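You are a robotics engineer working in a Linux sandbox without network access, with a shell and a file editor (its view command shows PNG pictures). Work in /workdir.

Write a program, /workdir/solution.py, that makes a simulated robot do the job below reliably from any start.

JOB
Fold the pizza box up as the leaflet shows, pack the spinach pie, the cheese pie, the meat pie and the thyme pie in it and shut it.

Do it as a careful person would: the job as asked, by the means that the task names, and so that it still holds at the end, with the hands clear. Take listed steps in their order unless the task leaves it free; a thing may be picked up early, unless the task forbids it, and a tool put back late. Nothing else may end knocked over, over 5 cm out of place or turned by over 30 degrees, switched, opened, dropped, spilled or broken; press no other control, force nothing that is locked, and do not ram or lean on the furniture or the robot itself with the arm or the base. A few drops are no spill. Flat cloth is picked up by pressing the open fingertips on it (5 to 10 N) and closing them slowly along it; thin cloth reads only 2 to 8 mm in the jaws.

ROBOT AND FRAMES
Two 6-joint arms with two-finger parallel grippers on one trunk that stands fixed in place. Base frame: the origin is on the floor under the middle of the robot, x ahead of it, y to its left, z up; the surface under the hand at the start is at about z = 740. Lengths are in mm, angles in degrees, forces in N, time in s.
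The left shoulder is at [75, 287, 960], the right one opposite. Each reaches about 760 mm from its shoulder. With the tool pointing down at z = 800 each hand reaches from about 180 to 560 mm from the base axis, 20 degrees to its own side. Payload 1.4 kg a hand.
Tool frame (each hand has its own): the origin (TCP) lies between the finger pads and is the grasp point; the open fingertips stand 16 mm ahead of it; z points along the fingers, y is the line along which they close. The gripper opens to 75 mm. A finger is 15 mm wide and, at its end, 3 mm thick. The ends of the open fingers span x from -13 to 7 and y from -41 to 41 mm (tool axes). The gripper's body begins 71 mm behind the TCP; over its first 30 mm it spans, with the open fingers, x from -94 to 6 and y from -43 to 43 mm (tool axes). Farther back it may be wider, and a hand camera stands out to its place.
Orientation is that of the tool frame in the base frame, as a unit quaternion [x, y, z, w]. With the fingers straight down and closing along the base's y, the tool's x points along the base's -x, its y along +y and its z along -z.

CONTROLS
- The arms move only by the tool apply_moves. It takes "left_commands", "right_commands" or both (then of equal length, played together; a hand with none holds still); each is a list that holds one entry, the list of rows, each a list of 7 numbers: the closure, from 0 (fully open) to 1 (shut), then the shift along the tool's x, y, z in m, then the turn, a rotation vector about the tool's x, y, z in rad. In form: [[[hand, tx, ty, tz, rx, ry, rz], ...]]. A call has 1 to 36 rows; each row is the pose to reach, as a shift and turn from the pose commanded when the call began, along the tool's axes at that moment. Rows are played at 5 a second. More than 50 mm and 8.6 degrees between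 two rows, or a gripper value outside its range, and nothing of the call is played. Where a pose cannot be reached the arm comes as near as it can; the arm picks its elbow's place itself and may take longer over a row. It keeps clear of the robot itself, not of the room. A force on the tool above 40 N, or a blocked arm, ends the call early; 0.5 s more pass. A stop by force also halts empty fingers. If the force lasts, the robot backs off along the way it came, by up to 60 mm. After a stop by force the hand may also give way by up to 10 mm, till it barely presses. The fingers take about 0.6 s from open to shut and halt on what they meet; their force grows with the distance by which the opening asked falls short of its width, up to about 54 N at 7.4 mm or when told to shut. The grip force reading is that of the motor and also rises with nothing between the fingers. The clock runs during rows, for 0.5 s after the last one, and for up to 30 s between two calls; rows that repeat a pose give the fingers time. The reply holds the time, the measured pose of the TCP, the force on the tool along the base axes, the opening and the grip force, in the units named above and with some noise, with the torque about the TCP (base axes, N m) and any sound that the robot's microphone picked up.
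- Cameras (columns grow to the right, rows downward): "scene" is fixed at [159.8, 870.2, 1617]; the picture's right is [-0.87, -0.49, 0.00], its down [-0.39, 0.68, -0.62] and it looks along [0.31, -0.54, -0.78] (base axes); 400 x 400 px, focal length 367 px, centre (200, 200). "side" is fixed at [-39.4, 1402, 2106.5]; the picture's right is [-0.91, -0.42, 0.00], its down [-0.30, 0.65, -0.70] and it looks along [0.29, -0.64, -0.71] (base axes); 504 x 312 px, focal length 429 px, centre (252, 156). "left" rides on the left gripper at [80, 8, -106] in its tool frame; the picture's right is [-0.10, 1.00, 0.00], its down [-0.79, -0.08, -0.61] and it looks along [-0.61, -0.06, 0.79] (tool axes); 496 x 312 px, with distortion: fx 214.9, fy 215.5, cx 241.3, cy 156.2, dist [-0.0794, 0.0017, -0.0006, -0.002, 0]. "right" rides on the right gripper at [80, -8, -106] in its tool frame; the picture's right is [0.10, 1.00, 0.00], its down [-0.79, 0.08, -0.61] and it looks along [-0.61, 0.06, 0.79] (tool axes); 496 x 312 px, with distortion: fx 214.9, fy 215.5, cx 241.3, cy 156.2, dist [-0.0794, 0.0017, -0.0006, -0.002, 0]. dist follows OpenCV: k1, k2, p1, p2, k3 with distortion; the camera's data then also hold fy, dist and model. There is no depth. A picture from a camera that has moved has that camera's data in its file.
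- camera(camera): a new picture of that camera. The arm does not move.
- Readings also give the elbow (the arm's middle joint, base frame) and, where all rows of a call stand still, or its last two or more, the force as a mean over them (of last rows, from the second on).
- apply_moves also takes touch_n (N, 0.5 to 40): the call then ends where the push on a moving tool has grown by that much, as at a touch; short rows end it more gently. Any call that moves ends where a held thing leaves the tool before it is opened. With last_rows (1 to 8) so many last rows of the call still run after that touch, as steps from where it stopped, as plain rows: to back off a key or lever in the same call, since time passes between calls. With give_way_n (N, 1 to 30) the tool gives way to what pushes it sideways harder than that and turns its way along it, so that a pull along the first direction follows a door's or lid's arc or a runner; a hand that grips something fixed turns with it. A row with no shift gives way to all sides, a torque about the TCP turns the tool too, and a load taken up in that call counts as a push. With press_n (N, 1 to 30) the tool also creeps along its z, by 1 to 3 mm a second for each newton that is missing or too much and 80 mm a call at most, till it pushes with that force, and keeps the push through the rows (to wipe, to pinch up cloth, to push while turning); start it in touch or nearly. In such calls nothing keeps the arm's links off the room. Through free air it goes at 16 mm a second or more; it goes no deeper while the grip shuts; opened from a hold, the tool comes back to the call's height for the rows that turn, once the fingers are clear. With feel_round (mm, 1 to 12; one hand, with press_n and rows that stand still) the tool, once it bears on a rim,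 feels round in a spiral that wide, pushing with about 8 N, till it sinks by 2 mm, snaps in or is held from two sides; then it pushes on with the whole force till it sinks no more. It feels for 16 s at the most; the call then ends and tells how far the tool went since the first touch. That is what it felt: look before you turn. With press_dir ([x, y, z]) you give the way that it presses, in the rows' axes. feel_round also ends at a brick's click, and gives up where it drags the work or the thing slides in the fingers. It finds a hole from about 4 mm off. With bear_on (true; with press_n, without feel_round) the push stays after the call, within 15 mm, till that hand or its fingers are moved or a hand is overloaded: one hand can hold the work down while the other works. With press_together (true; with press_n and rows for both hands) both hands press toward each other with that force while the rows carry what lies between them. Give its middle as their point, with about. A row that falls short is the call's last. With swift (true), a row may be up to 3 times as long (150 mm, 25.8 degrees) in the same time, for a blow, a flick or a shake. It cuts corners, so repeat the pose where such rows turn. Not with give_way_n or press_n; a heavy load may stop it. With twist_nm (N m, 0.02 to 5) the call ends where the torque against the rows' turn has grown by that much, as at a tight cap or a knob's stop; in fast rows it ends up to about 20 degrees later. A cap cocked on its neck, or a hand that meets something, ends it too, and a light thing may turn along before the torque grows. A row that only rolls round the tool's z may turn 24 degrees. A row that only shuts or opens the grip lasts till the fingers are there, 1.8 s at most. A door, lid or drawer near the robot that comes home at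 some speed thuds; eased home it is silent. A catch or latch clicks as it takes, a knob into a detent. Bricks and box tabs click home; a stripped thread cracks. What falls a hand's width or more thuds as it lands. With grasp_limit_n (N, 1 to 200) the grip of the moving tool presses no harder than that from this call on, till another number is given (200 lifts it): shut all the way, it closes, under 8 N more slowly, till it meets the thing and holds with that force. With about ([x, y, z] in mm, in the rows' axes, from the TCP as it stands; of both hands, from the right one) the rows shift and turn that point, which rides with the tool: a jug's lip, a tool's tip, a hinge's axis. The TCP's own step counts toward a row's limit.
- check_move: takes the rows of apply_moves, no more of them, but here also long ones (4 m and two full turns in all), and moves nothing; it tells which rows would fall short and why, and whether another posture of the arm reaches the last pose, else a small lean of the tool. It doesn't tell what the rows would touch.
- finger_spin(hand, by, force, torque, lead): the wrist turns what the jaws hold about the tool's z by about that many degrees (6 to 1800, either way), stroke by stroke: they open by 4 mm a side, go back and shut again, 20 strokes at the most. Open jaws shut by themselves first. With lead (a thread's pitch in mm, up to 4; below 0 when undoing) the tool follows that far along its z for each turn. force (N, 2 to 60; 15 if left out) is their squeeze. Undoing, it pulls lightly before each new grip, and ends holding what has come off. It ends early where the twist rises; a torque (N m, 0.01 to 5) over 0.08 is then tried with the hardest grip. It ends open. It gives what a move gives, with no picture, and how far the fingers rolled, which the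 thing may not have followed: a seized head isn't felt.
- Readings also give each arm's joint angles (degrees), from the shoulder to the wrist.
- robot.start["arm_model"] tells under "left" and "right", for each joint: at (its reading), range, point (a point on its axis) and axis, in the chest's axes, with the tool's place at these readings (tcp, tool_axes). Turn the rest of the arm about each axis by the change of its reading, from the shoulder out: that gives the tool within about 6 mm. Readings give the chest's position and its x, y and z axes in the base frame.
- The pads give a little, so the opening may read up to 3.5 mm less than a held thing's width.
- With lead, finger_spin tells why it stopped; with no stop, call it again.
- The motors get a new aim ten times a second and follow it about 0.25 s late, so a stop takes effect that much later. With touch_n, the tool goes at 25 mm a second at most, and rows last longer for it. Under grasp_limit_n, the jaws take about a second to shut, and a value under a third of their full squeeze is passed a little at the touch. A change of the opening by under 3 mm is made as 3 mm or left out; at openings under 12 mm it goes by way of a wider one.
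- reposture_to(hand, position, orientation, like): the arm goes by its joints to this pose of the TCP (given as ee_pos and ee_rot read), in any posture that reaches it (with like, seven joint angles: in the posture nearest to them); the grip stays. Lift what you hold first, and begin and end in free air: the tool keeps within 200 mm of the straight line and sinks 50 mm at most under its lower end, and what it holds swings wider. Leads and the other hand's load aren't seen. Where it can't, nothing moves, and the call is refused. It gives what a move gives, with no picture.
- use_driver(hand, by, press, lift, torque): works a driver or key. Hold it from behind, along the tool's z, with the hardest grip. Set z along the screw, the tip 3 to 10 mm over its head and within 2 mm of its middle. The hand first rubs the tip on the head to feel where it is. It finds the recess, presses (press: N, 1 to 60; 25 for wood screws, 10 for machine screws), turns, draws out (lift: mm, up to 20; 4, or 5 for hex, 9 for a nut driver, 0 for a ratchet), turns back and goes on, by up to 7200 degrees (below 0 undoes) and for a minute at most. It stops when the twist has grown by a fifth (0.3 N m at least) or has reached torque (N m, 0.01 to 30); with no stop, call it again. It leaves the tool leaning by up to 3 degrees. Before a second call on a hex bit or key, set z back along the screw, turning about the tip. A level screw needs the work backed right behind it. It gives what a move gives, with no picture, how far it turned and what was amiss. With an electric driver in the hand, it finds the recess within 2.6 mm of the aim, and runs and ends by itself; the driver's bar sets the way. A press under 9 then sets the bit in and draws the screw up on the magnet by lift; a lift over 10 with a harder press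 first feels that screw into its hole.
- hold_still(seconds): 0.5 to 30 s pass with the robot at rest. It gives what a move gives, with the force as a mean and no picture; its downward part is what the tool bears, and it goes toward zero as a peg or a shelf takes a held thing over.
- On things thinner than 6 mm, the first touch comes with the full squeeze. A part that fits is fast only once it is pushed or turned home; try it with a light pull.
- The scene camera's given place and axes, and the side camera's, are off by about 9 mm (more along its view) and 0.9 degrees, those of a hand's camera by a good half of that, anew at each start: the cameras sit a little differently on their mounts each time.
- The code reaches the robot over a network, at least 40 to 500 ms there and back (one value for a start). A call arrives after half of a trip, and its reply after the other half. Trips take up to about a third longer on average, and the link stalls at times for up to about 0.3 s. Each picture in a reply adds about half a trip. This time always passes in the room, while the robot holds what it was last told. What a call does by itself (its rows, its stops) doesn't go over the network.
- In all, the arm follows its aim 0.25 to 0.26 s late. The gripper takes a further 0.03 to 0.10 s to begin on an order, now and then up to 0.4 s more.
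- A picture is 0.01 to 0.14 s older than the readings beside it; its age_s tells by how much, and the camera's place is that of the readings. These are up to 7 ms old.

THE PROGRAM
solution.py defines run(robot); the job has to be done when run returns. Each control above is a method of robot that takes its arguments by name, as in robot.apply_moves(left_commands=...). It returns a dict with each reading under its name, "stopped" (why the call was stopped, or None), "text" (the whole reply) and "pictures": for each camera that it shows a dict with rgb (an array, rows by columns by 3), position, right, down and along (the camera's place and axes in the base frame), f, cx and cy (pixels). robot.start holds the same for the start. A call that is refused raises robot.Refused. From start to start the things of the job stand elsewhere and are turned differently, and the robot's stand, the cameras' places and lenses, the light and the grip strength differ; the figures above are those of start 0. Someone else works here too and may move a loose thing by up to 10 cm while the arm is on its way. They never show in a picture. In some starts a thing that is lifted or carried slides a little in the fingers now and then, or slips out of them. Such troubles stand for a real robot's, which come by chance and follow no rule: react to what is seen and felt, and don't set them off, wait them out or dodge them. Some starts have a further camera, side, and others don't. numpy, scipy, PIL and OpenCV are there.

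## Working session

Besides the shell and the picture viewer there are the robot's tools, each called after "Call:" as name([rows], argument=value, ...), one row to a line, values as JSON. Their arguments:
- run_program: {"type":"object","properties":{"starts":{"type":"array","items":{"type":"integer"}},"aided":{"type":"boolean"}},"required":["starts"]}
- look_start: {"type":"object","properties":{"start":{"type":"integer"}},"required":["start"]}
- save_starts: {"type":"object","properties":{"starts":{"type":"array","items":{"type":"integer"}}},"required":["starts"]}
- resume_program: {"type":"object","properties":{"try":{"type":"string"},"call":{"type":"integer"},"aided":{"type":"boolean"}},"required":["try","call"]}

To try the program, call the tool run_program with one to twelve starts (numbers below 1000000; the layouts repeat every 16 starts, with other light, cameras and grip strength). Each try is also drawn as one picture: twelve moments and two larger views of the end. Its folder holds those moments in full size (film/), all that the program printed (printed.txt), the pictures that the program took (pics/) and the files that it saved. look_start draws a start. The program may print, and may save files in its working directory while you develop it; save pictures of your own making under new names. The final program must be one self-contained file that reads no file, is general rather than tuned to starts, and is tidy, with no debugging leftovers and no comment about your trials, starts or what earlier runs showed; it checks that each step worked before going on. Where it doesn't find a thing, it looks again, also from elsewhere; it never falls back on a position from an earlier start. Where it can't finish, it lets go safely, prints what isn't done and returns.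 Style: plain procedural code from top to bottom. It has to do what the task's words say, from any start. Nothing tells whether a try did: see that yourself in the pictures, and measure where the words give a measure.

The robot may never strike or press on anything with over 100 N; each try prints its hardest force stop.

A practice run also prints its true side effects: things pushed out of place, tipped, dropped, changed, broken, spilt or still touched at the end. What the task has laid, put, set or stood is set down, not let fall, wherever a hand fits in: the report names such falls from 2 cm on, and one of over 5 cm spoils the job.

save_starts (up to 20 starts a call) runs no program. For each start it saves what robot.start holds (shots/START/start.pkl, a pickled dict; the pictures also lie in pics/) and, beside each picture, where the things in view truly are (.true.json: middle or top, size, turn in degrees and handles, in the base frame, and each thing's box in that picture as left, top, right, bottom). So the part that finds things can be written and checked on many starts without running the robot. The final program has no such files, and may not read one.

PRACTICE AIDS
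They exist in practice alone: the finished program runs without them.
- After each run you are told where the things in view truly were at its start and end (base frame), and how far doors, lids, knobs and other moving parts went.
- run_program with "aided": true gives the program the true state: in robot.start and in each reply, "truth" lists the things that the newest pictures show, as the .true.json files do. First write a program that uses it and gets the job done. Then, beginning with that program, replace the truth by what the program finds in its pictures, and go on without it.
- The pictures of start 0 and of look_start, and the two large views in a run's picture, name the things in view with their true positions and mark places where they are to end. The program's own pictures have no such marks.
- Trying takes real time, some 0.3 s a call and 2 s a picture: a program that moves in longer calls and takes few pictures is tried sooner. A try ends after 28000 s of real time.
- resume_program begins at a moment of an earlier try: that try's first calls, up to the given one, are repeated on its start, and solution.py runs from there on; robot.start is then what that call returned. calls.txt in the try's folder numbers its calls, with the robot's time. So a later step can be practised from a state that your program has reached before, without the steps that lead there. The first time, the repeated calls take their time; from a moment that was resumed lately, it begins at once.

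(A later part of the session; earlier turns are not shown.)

```bash
cd /workdir; cat src/40_move.py src/00_head.py src/20_box.py
```

```text
# ---------------------------------------------------------------- moving
# Poses are true ones; the estimate of the arm's errors turns them into commands.

TIP = np.array([2.0, 0.0, 16.0])
STIFFNESS = np.array([160.0, 80.0, 80.0, 12.0, 10.5, 11.0])
TRUNK = (np.array([-150.0, -430.0, 800.0]), np.array([152.0, 430.0, 850.0]))
TRAY_BLOCK = np.array([87.0, 97.0, 24.0])


def begin(robot):
    start = robot.start
    job = SimpleNamespace(robot=robot, arm={hand: make_arm(start, hand) for hand in HANDS},
                          q={}, aim={}, told={}, grip={}, clicks=0, tray=None, tray_home=None, tray_touched=False, packed={})
    job.x = np.r_[np.zeros(17), ARM_MEAN, ARM_MEAN, np.zeros(12)]
    job.P = np.diag(np.r_[30, 30, 4, [0.2] * 14, ARM_SPREAD, ARM_SPREAD, FIXED_SPREAD, FIXED_SPREAD] ** 2)
    note(job, start)
    for hand in HANDS:
        resume(job, hand)
        job.grip[hand] = start[hand + "_opening"]
    return job


def note(job, reply):
    job.reading = reply
    for hand in HANDS:
        q = np.array(reply[hand + "_joint angles"])[JOINTS]
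        p, R, points, axes = forward(job.arm[hand], q)
        J = np.radians(cross(axes, p - points)).T
        job.q[hand] = q + J.T @ np.linalg.solve(J @ J.T + 4 * np.eye(3), reply[hand + "_ee_pos"] - p)


def listen(job, reply):
    job.clicks += sum(line.count("click") for line in reply["text"].splitlines() if line.startswith("heard"))
    return reply


def resume(job, hand):
    """Takes the pose that the arm has for the one commanded, as at the start or after a stop."""
    job.aim[hand] = job.q[hand].copy()
    job.told[hand] = forward(job.arm[hand], job.q[hand])[:2]


def pose(job, hand):
    return true_forward(job.arm[hand], job.x[PART[hand]], job.q[hand])[:2]


def aimed_pose(job, hand):
    return true_forward(job.arm[hand], job.x[PART[hand]], job.aim[hand])[:2]


def opening_of(job, hand):
    return job.reading[hand + "_opening"]


def force_on(job, hand):
    return np.array(job.reading.get(hand + "_mean force", job.reading[hand + "_wrist_force"]))


def solve(job, hand, p, R, q=None, within=1.0):
    """The joint readings for a pose, or None if it is out of reach."""
    q, miss = inverse(job.arm[hand], job.x[PART[hand]], p, R, job.aim[hand] if q is None else q)
    return q if miss < within else None


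def hand_points(opening):
    """Points on the hand behind its fingertips, in tool axes."""
    points = [(x, y, z) for x in (6, -44, -94) for y in (-43, 0, 43) for z in (-71, -101)]
    points += [(x, side * (opening / 2 + out), -60) for side in (-1, 1) for x, out in ((6, 20), (-35, 15), (-72, 8))]
    points += [(92, y, z) for y in (-22, 22) for z in (-92, -122)] + [(45, 0, -112)]
    points += [(-44 + 40 * np.cos(a), 40 * np.sin(a), z) for a in np.arange(6) * np.pi / 3 for z in (-140, -190)]
    return np.array(points)


def from_block(points, low, high):
    return np.linalg.norm(np.maximum(np.maximum(low - points, points - high), 0), axis=-1).min()


def from_capsule(points, a, b, radius):
    share = np.clip((points - a) @ (b - a) / ((b - a) @ (b - a)), 0, 1)
    return np.linalg.norm(points - a - share[:, None] * (b - a), axis=1).min() - radius


def from_card(frames, points):
    return min(from_block((points - t) @ R, (*outline.min(0), -HALF_CARD), (*outline.max(0), HALF_CARD))
               for R, t, outline in zip(*frames, OUTLINES))


def from_tray(place, points):
    return from_block((points - (*place[:2], TABLE)) @ turn(UP, place[2]), -TRAY_BLOCK, TRAY_BLOCK)


def clearance(job, hand, q, opening, frames, tips=False):
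    """The room (mm) left between a hand and the robot, the table, the tray and the box."""
    p, R, joints, _ = true_forward(job.arm[hand], job.x[PART[hand]], q)
    points = hand_points(opening)
    if tips:
        points = np.vstack([points, [(x, y * opening / 2, z) for x, z in ((2, 16), (-25, -15)) for y in (-1, 1)]])
    points = points @ R.T + p
    other = HANDS[hand == "left"]
    room = [from_block(points, *TRUNK) - 25, from_block(joints[3:5], *TRUNK) - 70, points[:, 2].min() - TABLE - 8,
            from_capsule(points, joints[0] - 70 * UP, joints[1], 70), from_capsule(points, joints[1], joints[2], 55),
            from_card(frames, points) - 6]
    room += [from_capsule(points, a, b, radius + 20) for a, b, radius in arm_capsules(job, other, job.q[other])]
    if job.tray is not None:
        room.append(from_tray(job.tray, points) - 8)
    return min(room)


def ease(job, hand, poses):
    """How much room and joint travel is left over a list of (place, axes, opening); below 0 it can't be done."""
    q, least, limits, frames = MID_JOINTS * 1.0, np.inf, job.arm[hand].range, panel_frames(job.x[BOX])
    for p, R, opening in poses:
        q = solve(job, hand, p, R, q)
        if q is None:
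            return -np.inf
        travel_left = min((q - limits[:, 0]).min() - 3, (limits[:, 1] - q).min() - 3, (q[2] - 25) / 2)
        least = min(least, 2 * travel_left, clearance(job, hand, q, opening, frames))
        if least < 0:
            break
    return least


def choose(job, hand, styles, poses_of, enough=20):
    """The first of the styles whose poses leave enough room, else the roomiest that can be done, else None."""
    best, most = None, 0
    for style in styles:
        room = ease(job, hand, poses_of(style))
        if room >= enough:
            return style
        if room >= most:
            best, most = style, room
    return best


def downward(job, hand, point, lean, roll):
    """Tool axes with the fingers leaning out from the arm's foot toward a point, rolled about their length."""
    away = point - job.arm[hand].points[0]
    return turn(UP, np.degrees(np.arctan2(away[1], away[0]))) @ turn((0, 1, 0), -lean) @ turn(UP, roll) \
        @ np.diag([-1.0, 1.0, -1.0])


def play(job, hand, steps, sliding=False, **options):
    """Plays a list of (joint readings, opening) as rows. Gives why it was stopped, or None.
    With sliding, card is meant to slide between the jaws, and the rows go on after a stop for that."""
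    steps = list(steps)
    while steps:
        (p0, R0), rows = job.told[hand], []
        for q, opening in steps[:36]:
            p, R = forward(job.arm[hand], q)[:2]
            rows.append([float(np.clip(1 - opening / 75, 0, 1)), *((p - p0) @ R0 / 1000).tolist(),
                         *np.radians(to_vector(R0.T @ R)).tolist()])
            if np.linalg.norm(rows[-1][4:]) > 2.5:
                break
        commands = {hand + "_commands": [rows]}
        verdict = listen(job, job.robot.check_move(**commands))["text"]
        if "fall short" in verdict:
            raise Failed(verdict)
        reply = job.robot.apply_moves(**commands, **options)
        note(job, reply)
        listen(job, reply)
        job.told[hand], job.aim[hand], job.grip[hand] = (p, R), q, opening
        done = len(rows)
        if reply["stopped"]:
            for each in HANDS:
                resume(job, each)
            row = re.search(r"row (\d+).*left the tool", reply["stopped"])
            if not (sliding and row):
                return reply["stopped"]
            done = min(int(row[1]), done) - 1
            steps[done:done + 1] = [(q, steps[done][1]) for q in joint_steps(job.arm[hand], job.aim[hand], steps[done][0])]
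        steps = steps[done:]
    return None


def follow(job, hand, way, speed=10.0, spin=4.0, rest=1, **options):
    """Goes along straight lines through the poses of way, each (place, axes, opening)."""
    q, (p0, R0), steps = job.aim[hand], aimed_pose(job, hand), []
    for p, R, opening in way:
        swing = to_vector(R @ R0.T)
        count = int(max(np.linalg.norm(p - p0) / speed, np.linalg.norm(swing) / spin)) + 1
        for share in np.arange(1, count + 1) / count:
            q = solve(job, hand, p0 + share * (p - p0), from_vector(share * swing) @ R0, q, 4)
            if q is None:
                raise Failed("a pose is out of the %s arm's reach" % hand)
            steps.append((q, opening))
        p0, R0 = p, R
    return play(job, hand, steps + steps[-1:] * rest, **options)


def joint_steps(arm, q0, q):
    poses = [forward(arm, q0 + share * (q - q0))[:2] for share in np.linspace(0, 1, 11)]
    pace = max(max(np.linalg.norm(b[0] - a[0]) / 38, np.linalg.norm(to_vector(b[1] @ a[1].T)) / 7.5)
               for a, b in zip(poses, poses[1:]))
    count = int(10 * pace) + 1
    return [q0 + (q - q0) * (i + 1) / count for i in range(count)]


def lean_back(job, hand, point, degrees):
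    """The turn that leans a hand at this point back toward its arm's foot, which lengthens its reach."""
    return turn(unit(cross(point - job.arm[hand].points[0], UP)), degrees)


def travel(job, hand, p, R, opening):
    """Goes by the joints through free air, as high and as far out as it must."""
    if np.abs(job.aim[hand] - job.q[hand]).max() > 2:
        resume(job, hand)
    goals = (solve(job, hand, p, lean_back(job, hand, p, lean) @ R, MID_JOINTS * 1.0) for lean in (0, 6, 12, 18))
    q0, q = job.aim[hand], next((goal for goal in goals if goal is not None), None)
    if q is None:
        raise Failed("a pose is out of the %s arm's reach" % hand)
    frames, wide = panel_frames(job.x[BOX]), max(opening, job.grip[hand])
    needed = min(15, *(clearance(job, hand, end, wide, frames, True) - 3 for end in (q0, q)))
    paths = []
    for rise, out in ((0, 0), (6, 0), (12, 0), (4, 15), (20, 0), (12, 15), (8, 30), (30, 0), (20, 30), (42, 0)):
        lift = np.array([0, 0.6 * out - rise, -out, 0.6 * rise + 0.4 * out, 0, 0])
        stops = np.clip([q0, q0 + lift, q + lift, q] if rise else [q0, q], *(job.arm[hand].range + (1, -1)).T)
        path = [step for a, b in zip(stops, stops[1:]) for step in joint_steps(job.arm[hand], a, b)]
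        paths.append((min(clearance(job, hand, step, wide, frames, True) for step in path), path))
        if paths[-1][0] >= needed:
            break
    room, path = max(paths, key=lambda option: option[0])
    if room < min(needed, 0) - 5:
        raise Failed("the %s hand has no free way" % hand)
    if play(job, hand, [(step, opening) for step in path + path[-1:] * 2]):
        raise Failed("the %s hand was stopped on its way" % hand)


def bearing(job, hand, p, R, force, point):
    """The pose to command so that the soft arm rests at (p, R) and pushes with this force at the point."""
    q = solve(job, hand, p, R, within=4)
    if q is None:
        raise Failed("a pose is out of the %s arm's reach" % hand)
    arm, errors = job.arm[hand], job.x[PART[hand]]
    points, axes = true_forward(arm, errors, q)[2:]
    give = np.degrees(cross(axes, point - points) @ force / 1000 / STIFFNESS)
    return true_forward(arm, errors, q + give * min(1, 21 / (np.abs(give).max() + 1e-9)))[:2]


def pressing(job, hand, p, R, newtons, point):
    """As bearing, for a push down that spares the soft wrist as far as friction allows."""
    line = point - (p + R @ (-44, 0, -190))
    slant = line[:2] / -line[2]
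    slant *= min(1, 0.2 / (np.linalg.norm(slant) + 1e-9))
    return bearing(job, hand, p, R, newtons * np.r_[slant, -1], point)


def settle(job, hand, p, R, opening, tries=2, within=1.0):
    """Takes out what the joints' friction leaves between the tool and a pose."""
    for _ in range(tries):
        now, axes = pose(job, hand)
        if np.linalg.norm(now - p) < within and np.linalg.norm(to_vector(R @ axes.T)) < 0.6 * within:
            break
        aim, aim_axes = aimed_pose(job, hand)
        follow(job, hand, [(aim + p - now, R @ axes.T @ aim_axes, opening)])


def nudge(job, hand, step, **options):
    """Shifts the commanded pose slowly, keeping whatever it makes up for."""
    p, R = aimed_pose(job, hand)
    return follow(job, hand, [(p + step, R, job.grip[hand])], speed=4, **options)


def move_jaws(job, hand, opening, rest, **options):
    return follow(job, hand, [(*aimed_pose(job, hand), opening)], rest=rest, **options)


def look(job, *cameras):
    return [make_view(job, camera, listen(job, job.robot.camera(camera=camera))["pictures"][camera]) for camera in cameras]


"""Folds a pizza box from its flat blank, packs four pies into it and shuts it."""
import re
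from types import SimpleNamespace

import cv2
import numpy as np
from scipy.spatial.transform import Rotation

TABLE = 740.0
HANDS = ("left", "right")
UP = np.array([0.0, 0.0, 1.0])


class Failed(Exception):
    """A step could not be done."""


# ---------------------------------------------------------------- small geometry

def turn(axis, degrees):
    x, y, z = axis
    c, s = np.cos(np.radians(degrees)), np.sin(np.radians(degrees))
    k = 1 - c
    return np.array([[c + x * x * k, x * y * k - z * s, x * z * k + y * s],
                     [y * x * k + z * s, c + y * y * k, y * z * k - x * s],
                     [z * x * k - y * s, z * y * k + x * s, c + z * z * k]])


def from_vector(degrees):
    size = np.linalg.norm(degrees)
    return turn(np.asarray(degrees) / size, size) if size > 1e-9 else np.eye(3)


def to_vector(R):
    return np.degrees(Rotation.from_matrix(R).as_rotvec())


def unit(v):
    v = np.asarray(v, float)
    return v / (np.linalg.norm(v, axis=-1, keepdims=True) + 1e-12)


def cross(a, b):
    return np.stack([a[..., 1] * b[..., 2] - a[..., 2] * b[..., 1],
                     a[..., 2] * b[..., 0] - a[..., 0] * b[..., 2],
                     a[..., 0] * b[..., 1] - a[..., 1] * b[..., 0]], -1)


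def tool_axes(z, y):
    """The tool's axes with the fingers along z, closing as nearly along y as may be."""
    z = unit(z)
    x = unit(cross(np.asarray(y, float), z))
    return np.array([x, cross(z, x), z]).T


# ---------------------------------------------------------------- the blank
# Flat, in mm from the middle of its bottom: u across it, v along it toward the lid.

HALF_CARD = 1.5


def mirrored(points):
    return [(-u, v) for u, v in points[::-1]]


def symmetric(points):
    return points + mirrored(points)


SIDE = [(96.5, -98.3), (149.7, -98.3), (149.7, 98.3), (96.5, 98.3)]
BACK_EAR = [(98.8, 98.3), (147.9, 98.3), (147.9, 137.5), (138.3, 159), (98.8, 159)]
FRONT_EAR = [(u, -v) for u, v in BACK_EAR[::-1]]
WING = [(91.9, 163), (103, 167.6), (116.6, 180.4), (126.6, 195.6), (135, 212.6), (135, 326), (91.9, 341.6)]
INNER = [(36, -213.5), (38, -216.5), (68, -216.5), (70, -213.5), (90.6, -213.5), (93.4, -161.5)]
# Each panel: what it hangs on, a point of its crease, the crease's axis, its outline.
PANELS = {
    "bottom": (None, None, None, symmetric([(96.5, -101.6), (96.5, 101.6)])),
    "far side": ("bottom", (96.5, 0), (0, -1), SIDE),
    "near side": ("bottom", (-96.5, 0), (0, 1), mirrored(SIDE)),
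    "far front ear": ("far side", (123, -98.3), (-1, 0), FRONT_EAR),
    "near front ear": ("near side", (-123, -98.3), (-1, 0), mirrored(FRONT_EAR)),
    "far back ear": ("far side", (123, 98.3), (1, 0), BACK_EAR),
    "near back ear": ("near side", (-123, 98.3), (1, 0), mirrored(BACK_EAR)),
    "front": ("bottom", (0, -101.6), (-1, 0), symmetric([(96, -154.8), (96, -101.6)])),
    "top": ("front", (0, -154.8), (-1, 0), symmetric([(93.4, -161.5), (93.4, -154.8)])),
    "inner": ("top", (0, -161.5), (-1, 0), symmetric(INNER)),
    "back": ("bottom", (0, 101.6), (1, 0), symmetric([(95.5, 101.6), (95.5, 154.6)])),
    "lid": ("back", (0, 154.6), (1, 0), symmetric([(91.9, 154.6), (91.9, 348.2)])),
    "far wing": ("lid", (91.9, 270), (0, -1), WING),
    "near wing": ("lid", (-91.9, 270), (0, 1), mirrored(WING)),
    "flap": ("lid", (0, 348.2), (1, 0), symmetric([(85.7, 348.2), (74.4, 392.5)])),
}
NAMES = list(PANELS)
OUTLINES = [np.array(panel[3], float) for panel in PANELS.values()]
# The box's state: x, y and heading of its bottom, then the angle of each crease.
CREASE = {name: 2 + k for k, name in enumerate(NAMES) if k}


def hangs_on(name, other):
    return name is not None and (name == other or hangs_on(PANELS[name][0], other))


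CARRIES = np.array([[hangs_on(name, other) for other in NAMES[1:]] for name in NAMES], float)


def panel_frames(box):
    """For each panel the turn and shift that take it from the flat blank to its place."""
    R, t = np.empty((len(NAMES), 3, 3)), np.empty((len(NAMES), 3))
    R[0], t[0] = turn(UP, box[2]), (box[0], box[1], TABLE + HALF_CARD)
    for name, index in CREASE.items():
        parent, point, axis, _ = PANELS[name]
        k, j, point = index - 2, NAMES.index(parent), np.array([*point, 0.0])
        R[k] = R[j] @ turn((*axis, 0), box[index])
        t[k] = t[j] + R[j] @ point - R[k] @ point
    return R, t


def placed(frames, panel, local):
    return np.einsum("nij,nj->ni", frames[0][panel], local) + frames[1][panel]


def within(outline, points):
    a, b = outline[:, None], np.roll(outline, -1, 0)[:, None]
    spans = (a[..., 1] > points[:, 1]) != (b[..., 1] > points[:, 1])
    x = a[..., 0] + (points[:, 1] - a[..., 1]) * (b[..., 0] - a[..., 0]) / (b[..., 1] - a[..., 1] + 1e-12)
    return (spans & (points[:, 0] < x)).sum(0) % 2 == 1


def first_card(frames, eye, points):
    """On each ray from the eye through a point: how far (1 at the point) the first card lies, and which."""
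    nearest, which = np.full(len(points), np.inf), np.full(len(points), -1)
    for k, outline in enumerate(OUTLINES):
        origin, rays = (eye - frames[1][k]) @ frames[0][k], (points - eye) @ frames[0][k]
        for face in (-HALF_CARD, HALF_CARD):
            far = (face - origin[2]) / (rays[:, 2] + 1e-12)
            met = (far > 0) & (far < nearest) & within(outline, origin[:2] + far[:, None] * rays[:, :2])
            nearest[met], which[met] = far[met], k
    return nearest, which


def edge_points(spacing):
    rows = []
    for k, outline in enumerate(OUTLINES):
        for a, b in zip(outline, np.roll(outline, -1, 0)):
            count = int(np.linalg.norm(b - a) / spacing)
            rows += [(k, *(a + (b - a) * (i + 0.5) / count), 0, *unit(b - a), 0) for i in range(count)]
    rows = np.array(rows)
    return rows[:, 0].astype(int), rows[:, 1:4], rows[:, 4:7]


EDGE_PANEL, EDGE_POINT, EDGE_WAY = edge_points(5.0)
```

```bash
cd /workdir; cat src/60_pies.py
```

```text
# ---------------------------------------------------------------- the tray

def see_tray(job, near, reach, distance=290):
    """Looks for the tray with the right hand's camera. Tells if it is seen."""
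    if not view_from(job, "right", level(near, 0), distance):
        return False
    place, score = find_tray(job, look(job, "right")[0], np.asarray(near, float), reach)
    if score > 0.42:
        job.tray = place
    return score > 0.42


def locate_tray(job):
    """Finds the tray, searching the table to the right of the box if it isn't where it is expected."""
    spots = [(x, y) for y in (-150, -300, -20) for x in (420, 600)]
    if job.tray is None:
        place, score = find_tray(job, look(job, "scene")[0], np.array([480.0, -200.0]), 300)
        first = [place[:2]] if score > 0.35 else []
    else:
        first = [job.tray[:2]]
    for spot in first + spots:
        if see_tray(job, spot, 200, 350) and see_tray(job, job.tray[:2], 50):
            if not job.tray_touched:
                job.tray_home = job.tray.copy()
            return
    raise Failed("the tray is not to be found")


def rim_grip(place, style, rise):
    """The pose with the jaws astride one of the tray's four rims."""
    quarter, side, lean, back = style
    out = turn(UP, place[2] + quarter)[:, 0]
    ahead = side * cross(out, UP)
    R = tool_axes(rising(ahead, lean - 90), side * out)
    return level(place, TRAY_FLOOR + 2.5 + rise) + (94 if quarter % 180 else 84) * out - back * ahead - R @ TIP, R


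def slide_tray(job, goal):
    """Slides the tray by its rim to a place."""
    hand = "right"
    for _ in range(4):
        goal[2] = job.tray[2] + (goal[2] - job.tray[2] + 90) % 180 - 90
        if np.linalg.norm((goal - job.tray) * (1, 1, 1.5)) < 16:
            return
        way = np.degrees(np.arctan2(*(goal - job.tray)[1::-1])) - job.tray[2]
        quarters = sorted((0, 90, 180, 270), key=lambda quarter: -abs(np.cos(np.radians(quarter - way))))
        styles = [(quarter, side, lean, back) for back in (0, 55) for lean in (0, 12, 24, 34, 42)
                  for quarter in quarters for side in (1, -1)]
        style = choose(job, hand, styles, lambda style: [(*rim_grip(place, style, rise), 24)
                                                         for place in (job.tray, goal) for rise in (70, 0)], 14)
        if style is None:
            raise Failed("the tray's rim is out of reach")
        travel(job, hand, *rim_grip(job.tray, style, 110), 75)
        place, score = find_tray(job, look(job, hand)[0], job.tray[:2], 30)
        LOGP('   slide', style, goal, place, '%.2f' % score)
        place[2] = job.tray[2] + (place[2] - job.tray[2] + 90) % 180 - 90
        if score > 0.3 and abs(place[2] - job.tray[2]) < 8:
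            start, job.tray, job.tray_touched = place, place, True
            follow(job, hand, [(*rim_grip(start, style, 30), 24)], speed=14, grasp_limit_n=200)
            touch_down(job, hand, *rim_grip(start, style, 0), 24, 3)
            follow(job, hand, [(*rim_grip(start, style, 1), 24)], rest=0)
            settle(job, hand, *rim_grip(start, style, 0), 24, within=1.5)
            move_jaws(job, hand, 0, 5)
            if 0.5 < opening_of(job, hand) < 8:
                follow(job, hand, [(*rim_grip(start + share * (goal - start), style, 3), 0)
                                   for share in np.linspace(0, 1, 5)], speed=8, spin=2)
                settle(job, hand, *rim_grip(goal, style, 1), 0, within=3)
                job.tray = goal.copy()
            move_jaws(job, hand, 22, 3)
            follow(job, hand, [(*rim_grip(job.tray, style, 70), 22)])
        locate_tray(job)
    raise Failed("the tray does not slide to its place")


def clear_tray(job):
    """Slides the tray, if need be, out of the way of the box's front and well within reach."""
    x = max(FRONT_PLACE[0], job.table_edge + 60)
    front = placed(panel_frames(np.r_[x, FRONT_PLACE[1:], np.zeros(14)]), EDGE_PANEL, EDGE_POINT)[EDGE_PANEL >= NAMES.index("front")]

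    def trouble(place):
        reach = np.linalg.norm(place[:2] - job.arm["right"].points[0][:2])
        crowding = max(0, 35 - from_tray(place, front)) + max(0, 20 - from_tray(place, level((x, FRONT_PLACE[1] - 160), 0)))
        return np.linalg.norm(place - job.tray) + 6 * crowding + 6 * max(0, reach - 550)

    places = [job.tray + (dx, dy, 0) for dx in range(-150, 41, 10) for dy in range(-240, 41, 10)]
    places = [place for place in places if min(job.tray[0], job.table_edge + 120) <= place[0] <= max(job.tray[0], job.far_limit - 130)]
    goal = min(places, key=trouble)
    felt = job.tray[1] + (TRAY @ turn(UP, job.tray[2])[:2, :2].T)[:, 1].min() + 10
    while goal[1] - 75 < felt and tap(job, "right", level((min(goal[0], 480), felt - 32), 0)):
        felt -= 32
    goal = min((place for place in places if place[1] - 75 >= felt), key=trouble)
    LOGP('tray', job.tray, 'felt', felt, 'goal', goal)
    if np.linalg.norm(goal - job.tray) > 24:
        slide_tray(job, goal)


def push_box(job, length):
    """Pushes the box back by its front wall."""
    def pose_at(style, v, height):
        R = heading(job) @ turn(UP, -style[1]) @ tool_axes(rising(np.array([0, 1, 0]), style[0] - 90), (-1, 0, 0))
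        return at(job, 0, v, height) - R @ TIP, R, 0

    path = [(-125, 85), (-125, 25), (length - 106, 25), (length - 125, 25), (length - 135, 85)]
    style = choose(job, "right", [(lean, swing) for lean in (30, 40) for swing in (0, 20, 35)],
                   lambda style: [pose_at(style, *place) for place in path[:2]] + [pose_at(style, path[2][0], 110)], 12)
    if style is None:
        raise Failed("the front wall is out of reach")
    travel(job, "right", *pose_at(style, *path[0]))
    recheck(job, "right")
    follow(job, "right", [pose_at(style, *place) for place in path[1:]], speed=7)
    for index, value in enumerate(at(job, 0, length, 0)[:2]):
        loosen(job, index, 10, value)
    unsettle(job, 0, 6)
    survey(job, (0, 0))


def return_tray(job):
    """Puts the tray back where it stood."""
    if not job.tray_touched:
        return
    locate_tray(job)
    if np.linalg.norm(job.tray[:2] - job.tray_home[:2]) < 16 and abs((job.tray[2] - job.tray_home[2] + 90) % 180 - 90) < 10:
        return
    box = placed(panel_frames(job.x[BOX]), EDGE_PANEL, EDGE_POINT)
    length = next((length for length in range(0, 400, 5) if from_tray(job.tray_home, box + length * heading(job)[:, 1]) > 22), 0)
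    if length:
        push_box(job, length + 8)
    slide_tray(job, job.tray_home.copy())


# ---------------------------------------------------------------- the pies

GENTLE = 3.2
SLOTS = [(30, 34), (-42, 34), (30, -38), (-42, -38)]
SLOTS += [(u, v) for u in (-55, -25, 10, 50) for v in (-52, -10, 25, 58)]


def floor_at(job, point):
    """The height of what a pie at this point stands on."""
    if from_tray(job.tray, level(point, 0)) == 0:
        return TRAY_FLOOR
    return 2 * HALF_CARD if from_card(panel_frames(job.x[BOX]), level(point, HALF_CARD)) == 0 else 0.0


def in_box(job, point):
    return np.abs((point[:2] - job.x[:2]) @ heading(job)[:2, :2]).max() < 62


def pie_grip(point, floor, way, lean, rise):
    """The pose with the pads round a pie's middle, the fingers leaning toward a direction."""
    ahead = turn(UP, way)[:, 0]
    R = tool_axes(rising(ahead, lean - 90), cross(UP, ahead))
    return level(point, floor + 3.5 + rise) + (1 + 0.13 * lean) * ahead - R @ TIP, R


def pie_ways(name, place):
    """The directions from which a pie can be taken by two parallel sides, each with the point between those."""
    if name == "spinach":
        return [(place[2] + corner + side, place[:2] + 6 * turn(UP, place[2] + corner)[:2, 0])
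                for corner in (0, 120, 240) for side in (90, -90)]
    return [(place[2] + way, place[:2]) for way in range(0, 360, 90 if name == "meat" else 15)]


def see_pie(job, name, first):
    """Finds a pie, looking first round one point, then all round the tray and the box. Gives it and the others seen."""
    tray, box = job.tray[:2], job.x[:2]
    for spot in [first, tray, box, (tray + box) / 2] + [tray + step for step in ((0, -120), (-120, 0), (120, 0), (0, 120))]:
        if not view_from(job, "right", level(spot, 0), 270):
            continue
        view = look(job, "right")[0]
        found = {each: find_pie(job, view, each, spot, 130, floor_at(job, spot)) for each in PIES}
        LOGP('   see', name, spot, ' '.join('%.2f' % score for _, score in found.values()), found[name][0], when=found[name][1] < 0.55)
        if found[name][1] <= 0.42 and in_box(job, first):
            place, score = find_pie(job, view, name, first, 18, 2 * HALF_CARD)
            found[name] = place, score + 0.17
        if found[name][1] > 0.42:
            return found.pop(name)[0], [place[:2] for place, score in found.values() if score > 0.42]
    raise Failed("the %s pie is not to be found" % name)


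def beyond_rim(place, half, points):
    """How far points lie outside an oblong; below 0 they are inside it."""
    out = np.abs((points - place[:2]) @ turn(UP, place[2])[:2, :2]) - half
    return np.linalg.norm(np.maximum(out, 0), axis=-1) + np.minimum(out.max(-1), 0)


def finger_room(job, way, point, lean, opening, others):
    """The room that the open fingers have round a point, to other pies, to the tray's rim and to the box's walls."""
    def fingers(*lengthwise):
        return np.array([turn(UP, way)[:2, :2] @ (x, side * (opening / 2 + 4)) for x in lengthwise for side in (1, -1)]) + point

    rooms = [np.linalg.norm(fingers(-14, 0, 10) - other, axis=1).min() - 29 for other in others]
    for place, half, height in ((job.tray, (85, 95), 14), (job.x[:3], (95, 98), 55)):
        ends = fingers(-8 - height * np.tan(np.radians(lean)), 0, 4 + height * np.tan(np.radians(42 - lean)))
        rooms.append((np.sign(beyond_rim(place, half, point)) * beyond_rim(place, half, ends)).min() - 3)
    return min(rooms)


def grip_style(job, ways, floor, opening, others, leans):
    """The handiest of the directions (with their points) and leans for the right hand to stand astride a pie."""
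    def awkwardness(style):
        way, point, lean = style
        away = point - job.arm["right"].points[0][:2]
        askew = abs((way - np.degrees(np.arctan2(away[1], away[0])) + 180) % 360 - 180)
        return 0.4 * askew + abs(lean - leans[0]) + 12 * max(0, 7 - finger_room(job, *style, opening, others))

    styles = sorted([(way, point, lean) for way, point in ways for lean in leans], key=awkwardness)
    return choose(job, "right", styles[:60], lambda style: [(*pie_grip(style[1], floor, style[0], style[2], rise), opening)
                                                            for rise in (70, 0)], 6)


def slot_style(job, opening, lean):
    """A free place in the box, and how the hand stands there, leaning as nearly by so much as may be."""
    others = list(job.packed.values())
    leans = [lean] + [each for each in (0, 8, 16, 22, 28, 34) if each != lean]
    for slot in SLOTS:
        point = at(job, *slot, 0)[:2]
        if all(np.linalg.norm(point - other) > 63 for other in others):
            ways = [(job.x[2] + way, point) for way in range(-30, 121, 15)]
            if style := grip_style(job, ways, 2 * HALF_CARD, opening, others, leans):
                return style
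    raise Failed("no free place in the box is in reach")


def carry_pie(job, name, place, others, missed):
    """Takes a pie gently, not from a direction that has missed it, and sets it down in the box. Gives where it should now be."""
    hand, floor = "right", floor_at(job, place)
    wide, snug = (74, 48) if name == "spinach" else (68, 43)
    lean = slot_style(job, wide - 5, 10)[2]
    ways, leans = pie_ways(name, place), [lean, 0, 8, 16, 22, 28, 34, 40]
    untried = [option for option in ways if all(abs((option[0] - way + 90) % 180 - 90) > 25 for way in missed)]
    style = grip_style(job, untried, floor, wide, others, leans) or grip_style(job, ways, floor, wide, others, leans)
    if style is None:
        raise Failed("the %s pie is out of reach" % name)
    way, point, lean = style
    slot_way, slot, slot_lean = slot_style(job, wide - 5, lean)
    travel(job, hand, *pie_grip(point, floor, way, lean, 70), 75)
    seen, score = find_pie(job, look(job, hand)[0], name, place[:2], 25, floor)
    LOGP(name, 'take %.0f %d' % (way, lean), seen - place, '%.2f' % score, 'put %.0f %d' % (slot_way, slot_lean), to_box(job, level(slot, 0))[:2])
    if score < 0.38:
        return place[:2]
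    way, point = min(pie_ways(name, seen if PIES[name][1] else np.r_[seen[:2], way]), key=lambda option: abs((option[0] - way + 180) % 360 - 180))
    follow(job, hand, [(*pie_grip(point, floor, way, lean, 26), wide)], speed=12, grasp_limit_n=GENTLE)
    settle(job, hand, *pie_grip(point, floor, way, lean, 26), wide, within=1.5)
    grip = pie_grip(point, floor, way, lean, 0)
    touch_down(job, hand, *grip, wide, floor + 0.5 + 4 * np.sin(np.radians(lean)))
    follow(job, hand, [(grip[0] + UP, grip[1], wide)], rest=0)
    settle(job, hand, *grip, wide, within=1.5)
    move_jaws(job, hand, snug, 10)
    LOGP('   gripped', opening_of(job, hand), job.reading['right_grip_force'])
    follow(job, hand, [(*pie_grip(point, floor, way, lean, 14), snug)], speed=5, rest=4)
    width = opening_of(job, hand)
    LOGP('   lifted', width, job.reading['right_grip_force'])
    if width > snug + 14 or (width < snug + 2.5 and job.reading["right_grip_force"] < 0.6):
        follow(job, hand, [(*pie_grip(point, floor, way, lean, 4), snug)], speed=5)
        move_jaws(job, hand, wide, 5)
        follow(job, hand, [(*pie_grip(point, floor, way, lean, 70), wide)])
        missed.append(way)
        job.tray_touched = True
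        return point
    slot_way, low = way + (slot_way - way + 180) % 360 - 180, 1.5 + 26 * abs(np.sin(np.radians(slot_lean - lean)))
    path = [pie_grip(point, floor, way, lean, 30)]
    for share in np.linspace(0, 1, 13):
        spot = point + share * (slot - point)
        from_box = np.linalg.norm(np.maximum(np.abs((spot - job.x[:2]) @ heading(job)[:2, :2]) - 104, 0))
        path.append(pie_grip(spot, floor, way + share * (slot_way - way), lean + share * (slot_lean - lean), np.interp(from_box, (55, 110), (66, 30))))
    down = pie_grip(slot, 2 * HALF_CARD, slot_way, slot_lean, low)
    stopped = follow(job, hand, [(*step, snug) for step in path], speed=11)
    LOGP('   held %.1f %.1f -> %.1f' % (width, job.reading['right_grip_force'], opening_of(job, hand)))
    if stopped and "left the tool" in stopped:
        nudge(job, hand, 15 * UP)
        return pose(job, hand)[0][:2]
    if stopped:
        follow(job, hand, [(*path[-1], snug)])
    settle(job, hand, *path[-1], snug, tries=1, within=2)
    nudge(job, hand, down[0] + 6 * UP - path[-1][0])
    settle(job, hand, *down, snug, within=1.5)
    move_jaws(job, hand, wide - 5, 5)
    nudge(job, hand, 66 * UP)
    return slot


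def pack_pie(job, name):
    """Carries a pie over till it is seen to lie well inside the box."""
    if name in job.packed:
        return
    locate_tray(job)
    spot, missed = job.tray[:2], []
    for attempt in range(7):
        place, others = see_pie(job, name, spot)
        if in_box(job, place):
            job.packed[name] = place[:2]
            LOGP('   packed', to_box(job, level(place, 0))[:2], [(t['centre'], t['tilt']) for t in [job.robot.truth.get(name + ' pie')] if t])
            return
        if attempt:
            locate_tray(job)
        spot = carry_pie(job, name, place, others, missed)
    raise Failed("the %s pie does not get into the box" % name)
```

```bash
cd /workdir; for s in 36 37 38; do echo "=== $s"; grep -n -E "roll |plan|squeezed|pushed|ridge|FAILED|kept|fold the ears|T:|shift" runs/058_start$s/log.txt | cut -c1-220 | head -34; done
```

```text
=== 36
1:== kept 25 0 t=26
5:== kept 58 1 t=64
9:shift ('far side', 40, 1) [398. 230.   2.] [396.5 230.1   2.4]
14:      T:  |
15:== kept 259 2 t=328
21:#393 fold the ears in est [398.1 232.1   2.9] fs=91 ns=84 ffe=87 nfe=87 fbe=85 nbe=86 sh 1.00
22:      T:  |
23:== kept 393 3 t=527
24:shift ('near side', 40, 1) [385. 120.   6.] [386.5 123.9   6.4]
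25:roll (0, -1, 0) -0.10936174883062677 -0.18271808626502456 12.348527585636525
27:#444 plan [-75.6  76.5] 56 tip [  0.6 -75.8  81.8] lag [ 3 -3 13] F [-1 -4  3] op 55.5 T: 
30:#450 plan [-73.6  10.5] 30 tip [  3.1 -71.1  25.1] lag [ 3 -4 22] F [-2 -3  6] op 28.9 T: 
31:== kept 450 down
32:#452 plan [-73.6  10.5] 30 tip [  2.  -72.4   2. ] lag [ 8  6 26] F [ 3  1 10] op 28.5 T: 
34:#456 plan [-92.6  10.5] 10 tip [  1.1 -89.9   4.8] lag [ 0 -3 -7] F [-1 -1  0] op 10.6 T: 
35:#460 squeezed tip [  1.8 -91.1   4.5] lag [1 0 0] F [2 1 0] op 8.4 T: 
36:#464 pushed tip [ -4.  -92.8  -2.9] lag [55 39 77] F [ 2  0 25] op 8.7 T: 
37:#468 squeezed tip [  1.  -90.9   3.8] lag [5 2 7] F [3 1 2] op 8.4 T: 
38:#472 pushed tip [ -4.6 -92.5  -3.3] lag [55 39 77] F [ 3 -1 26] op 8.7 T: 
39:#476 squeezed tip [  0.1 -91.    3. ] lag [5 2 6] F [-1 -2  3] op 8.4 T: 
40:#480 pushed tip [ -5.5 -92.9  -6.4] lag [54 38 75] F [ 6  1 29] op 8.7 T: 
42:Could not roll the front wall over: the front wall does not stay rolled over.
43:FAILED the front wall does not stay rolled over ['fold_front', 'check_front']
44:== kept 494 failed
46:      T:  |
47:roll (0, -1, 0) 53.0027853208519 108.10793843786955 17.34691346256287
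48:#516 plan [-54.9  91. ] 75 tip [ -3.4 -53.  100.3] lag [ -4 -10  -2] F [-1 -3  0] op 74.9 T: 
49:#518 plan [-73.6  10.5] 30 tip [  2.5 -61.9  45.2] lag [ 3 -1 40] F [ -1 -10  11] op 37.2 T: 
50:== kept 518 down
51:#520 plan [-73.6  10.5] 30 tip [  3.  -61.9  41.9] lag [10 12 63] F [ 1 -4 20] op 35.7 T: 
52:#522 plan [-92.6  10.5] 10 tip [  4.1 -66.1  43.6] lag [ 3 10 31] F [ 1 -2  9] op 30.0 T: 
53:#526 squeezed tip [  3.6 -78.8  44.5] lag [-1 -5  2] F [ 1 -2  1] op 14.4 T: 
54:#528 plan [-73.6  10.5] 30 tip [ -0.3 -68.2   1.7] lag [ 8 12 31] F [-1 -1  9] op 30.4 T: 
55:#530 plan [-92.6  10.5] 10 tip [ -0.9 -85.6   5. ] lag [-2  1 -7] F [3 1 0] op 11.4 T: 
=== 37
2:== kept 27 0 t=26
6:== kept 50 1 t=53
11:shift ('far side', 40, 1) [382. 230.   2.] [381.1 229.    1.9]
13:FAILED left hand would fall short: row 2, 3, 4, 5 (row 2: the arm would meet the robot's body; short by 5.0 mm and 1.0 degrees; no clear posture reaches the  ['raise_sides', 'raise_flap', 'pinch_flap', 'follow', 'play
14:== kept 200 failed
17:      T:  |
22:shift ('near side', 40, 1) [380. 230.   2.] [381.6 231.2   2.2]
25:      T:  |
26:== kept 376 2 t=434
27:Could not fold the ears in: left hand would fall short: row 17, 18, 19, 20, 21, 22, 23, 24 (row 17: the arm would meet the robot's body; short by 4.0 mm and 5.0 degrees; another posture of the arm reaches the last pos
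28:FAILED left hand would fall short: row 17, 18, 19, 20, 21, 22, 23, 24 (row 17: the arm would meet the robot's body; short by 4.0 mm and 5.0 degrees; another  ['fold_ears', 'fold_ear', 'follow', 'play', 'play']
29:== kept 415 failed
31:      T:  |
32:Could not fold the ears in: left hand would fall short: row 15, 16, 17, 18, 19, 20, 21, 22, 23, 24, 25, 26, 27, 28, 29, 30, 31, 32, 33, 34, 35, 36 (row 15: the arm would meet the robot's body; short by 6.0 mm and 7.0 
33:FAILED left hand would fall short: row 15, 16, 17, 18, 19, 20, 21, 22, 23, 24, 25, 26, 27, 28, 29, 30, 31, 32, 33, 34, 35, 36 (row 15: the arm would meet the ['fold_ears', 'fold_ear', 'follow', 'play', 'play']
34:== kept 466 failed
36:      T:  |
37:Could not fold the ears in: left hand would fall short: row 14, 15, 16, 17, 18, 19, 20, 21, 22, 23, 24, 25, 26, 27, 28, 29, 30, 31, 32, 33, 34, 35, 36 (row 14: the arm would meet the robot's body; short by 3.0 mm and 
38:FAILED left hand would fall short: row 14, 15, 16, 17, 18, 19, 20, 21, 22, 23, 24, 25, 26, 27, 28, 29, 30, 31, 32, 33, 34, 35, 36 (row 14: the arm would meet ['fold_ears', 'fold_ear', 'follow', 'play', 'play']
39:== kept 517 failed
41:      T:  |
42:shift ('near side', 40, 1) [382. 230.   2.] [382.5 228.4   1.1]
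48:#686 fold the ears in est [383.4 227.5   1. ] fs=90 ns=86 ffe=87 nfe=87 fbe=88 nbe=87 sh 0.99
49:      T:  |
50:== kept 686 3 t=823
51:shift ('near side', 40, 1) [385. 120.   6.] [388.7 122.6   6.2]
52:roll (0, -1, 0) 0.07139115575615151 -0.07065794334425032 20.039476212868394
54:#737 plan [-75.6  76.5] 56 tip [  0.3 -75.8  84.9] lag [ 3 -3 16] F [-1 -3  4] op 55.6 T: 
58:#745 plan [-73.6  10.5] 30 tip [  3.  -69.1  25.8] lag [ 3 -3 23] F [-4 -4  7] op 29.6 T: 
59:== kept 745 down
60:#747 plan [-73.6  10.5] 30 tip [  2.3 -71.1   2.2] lag [ 9  7 27] F [ 1 -1  8] op 29.2 T: 
62:#751 plan [-92.6  10.5] 10 tip [  1.8 -88.6   3.9] lag [ 1 -1 -8] F [ 0  1 -2] op 10.9 T: 
63:#755 squeezed tip [  2.  -89.8   3.4] lag [0 0 0] F [ 0 -1  0] op 8.5 T: 
64:#759 pushed tip [ -3.8 -94.   -0.5] lag [57 38 82] F [ 3  0 27] op 8.5 T: 
=== 38
1:== kept 25 0 t=24
12:== kept 161 1 t=145
15:shift ('far side', 40, 1) [398. 230.   2.] [396.9 231.7   2.1]
18:shift ('near side', 40, 1) [380. 230.   2.] [381.9 232.6   2.2]
21:      T:  |
22:== kept 381 2 t=414
27:#517 fold the ears in est [380.5 230.2   1.1] fs=90 ns=85 ffe=87 nfe=87 fbe=86 nbe=87 sh 0.99
28:      T:  |
29:== kept 517 3 t=598
30:shift ('near side', 40, 1) [385. 120.   6.] [387.5 122.2   6.2]
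31:roll (0, -1, 0) -0.07873312612783458 -0.14427078166635013 12.240945847613716
33:#572 plan [-75.6  76.5] 56 tip [  1.9 -77.4  81.8] lag [ 4 -5 12] F [-1 -3  4] op 55.9 T: 
35:#576 plan [-73.6  10.5] 30 tip [  4.3 -72.6  30.2] lag [ 3 -5 27] F [-1 -3  8] op 27.9 T: 
36:== kept 576 down
37:#578 plan [-73.6  10.5] 30 tip [  2.8 -74.2   0.6] lag [ 8  4 23] F [ 1 -1  9] op 30.4 T: 
39:#582 plan [-92.6  10.5] 10 tip [  3.4 -91.7   5.5] lag [ 2 -4 -6] F [ 3  1 -3] op 9.7 T: 
40:#586 squeezed tip [  3.5 -92.7   4.5] lag [ 0  0 -1] F [-1  0  0] op 8.4 T: 
41:#590 pushed tip [ -3.1 -91.7  -4.5] lag [54 43 70] F [ 4  1 24] op 8.7 T: 
42:#594 squeezed tip [  2.4 -91.4   3.8] lag [5 0 8] F [1 0 2] op 8.4 T: 
43:#598 pushed tip [ -3.8 -90.7  -5.3] lag [54 44 69] F [ 4  1 26] op 8.7 T: 
44:#602 squeezed tip [  1.7 -90.9   3. ] lag [5 0 8] F [ 1 -2  4] op 8.2 T: 
45:#606 pushed tip [ -5.9 -90.9  -9.3] lag [53 43 66] F [ 3 -1 28] op 8.7 T: 
47:Could not roll the front wall over: the front wall does not stay rolled over.
48:FAILED the front wall does not stay rolled over ['fold_front', 'check_front']
49:== kept 620 failed
51:      T:  |
52:roll (0, -1, 0) 51.077209101539424 108.22488967613867 18.452033408775577
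53:#642 plan [-54.9  91. ] 75 tip [  1.2 -53.2  99.3] lag [  0 -10  -3] F [ 0 -3  1] op 75.0 T: 
54:#644 plan [-73.6  10.5] 30 tip [  5.5 -63.6  42. ] lag [ 6 -1 37] F [-1 -8 11] op 35.3 T: 
55:== kept 644 down
56:#646 plan [-73.6  10.5] 30 tip [  5.9 -63.7  38.6] lag [12 12 59] F [ 0 -4 18] op 33.8 T: 
57:#648 plan [-92.6  10.5] 10 tip [  6.6 -70.1  41.2] lag [ 5  8 29] F [ 2 -1  9] op 26.5 T: 
58:#652 squeezed tip [  6.7 -85.1  42.3] lag [ 0 -7  2] F [ 0 -1  0] op 10.2 T: 
59:#656 pushed tip [  1.4 -85.5  31.8] lag [50 38 70] F [ 4 -2 23] op 9.0 T: 
```

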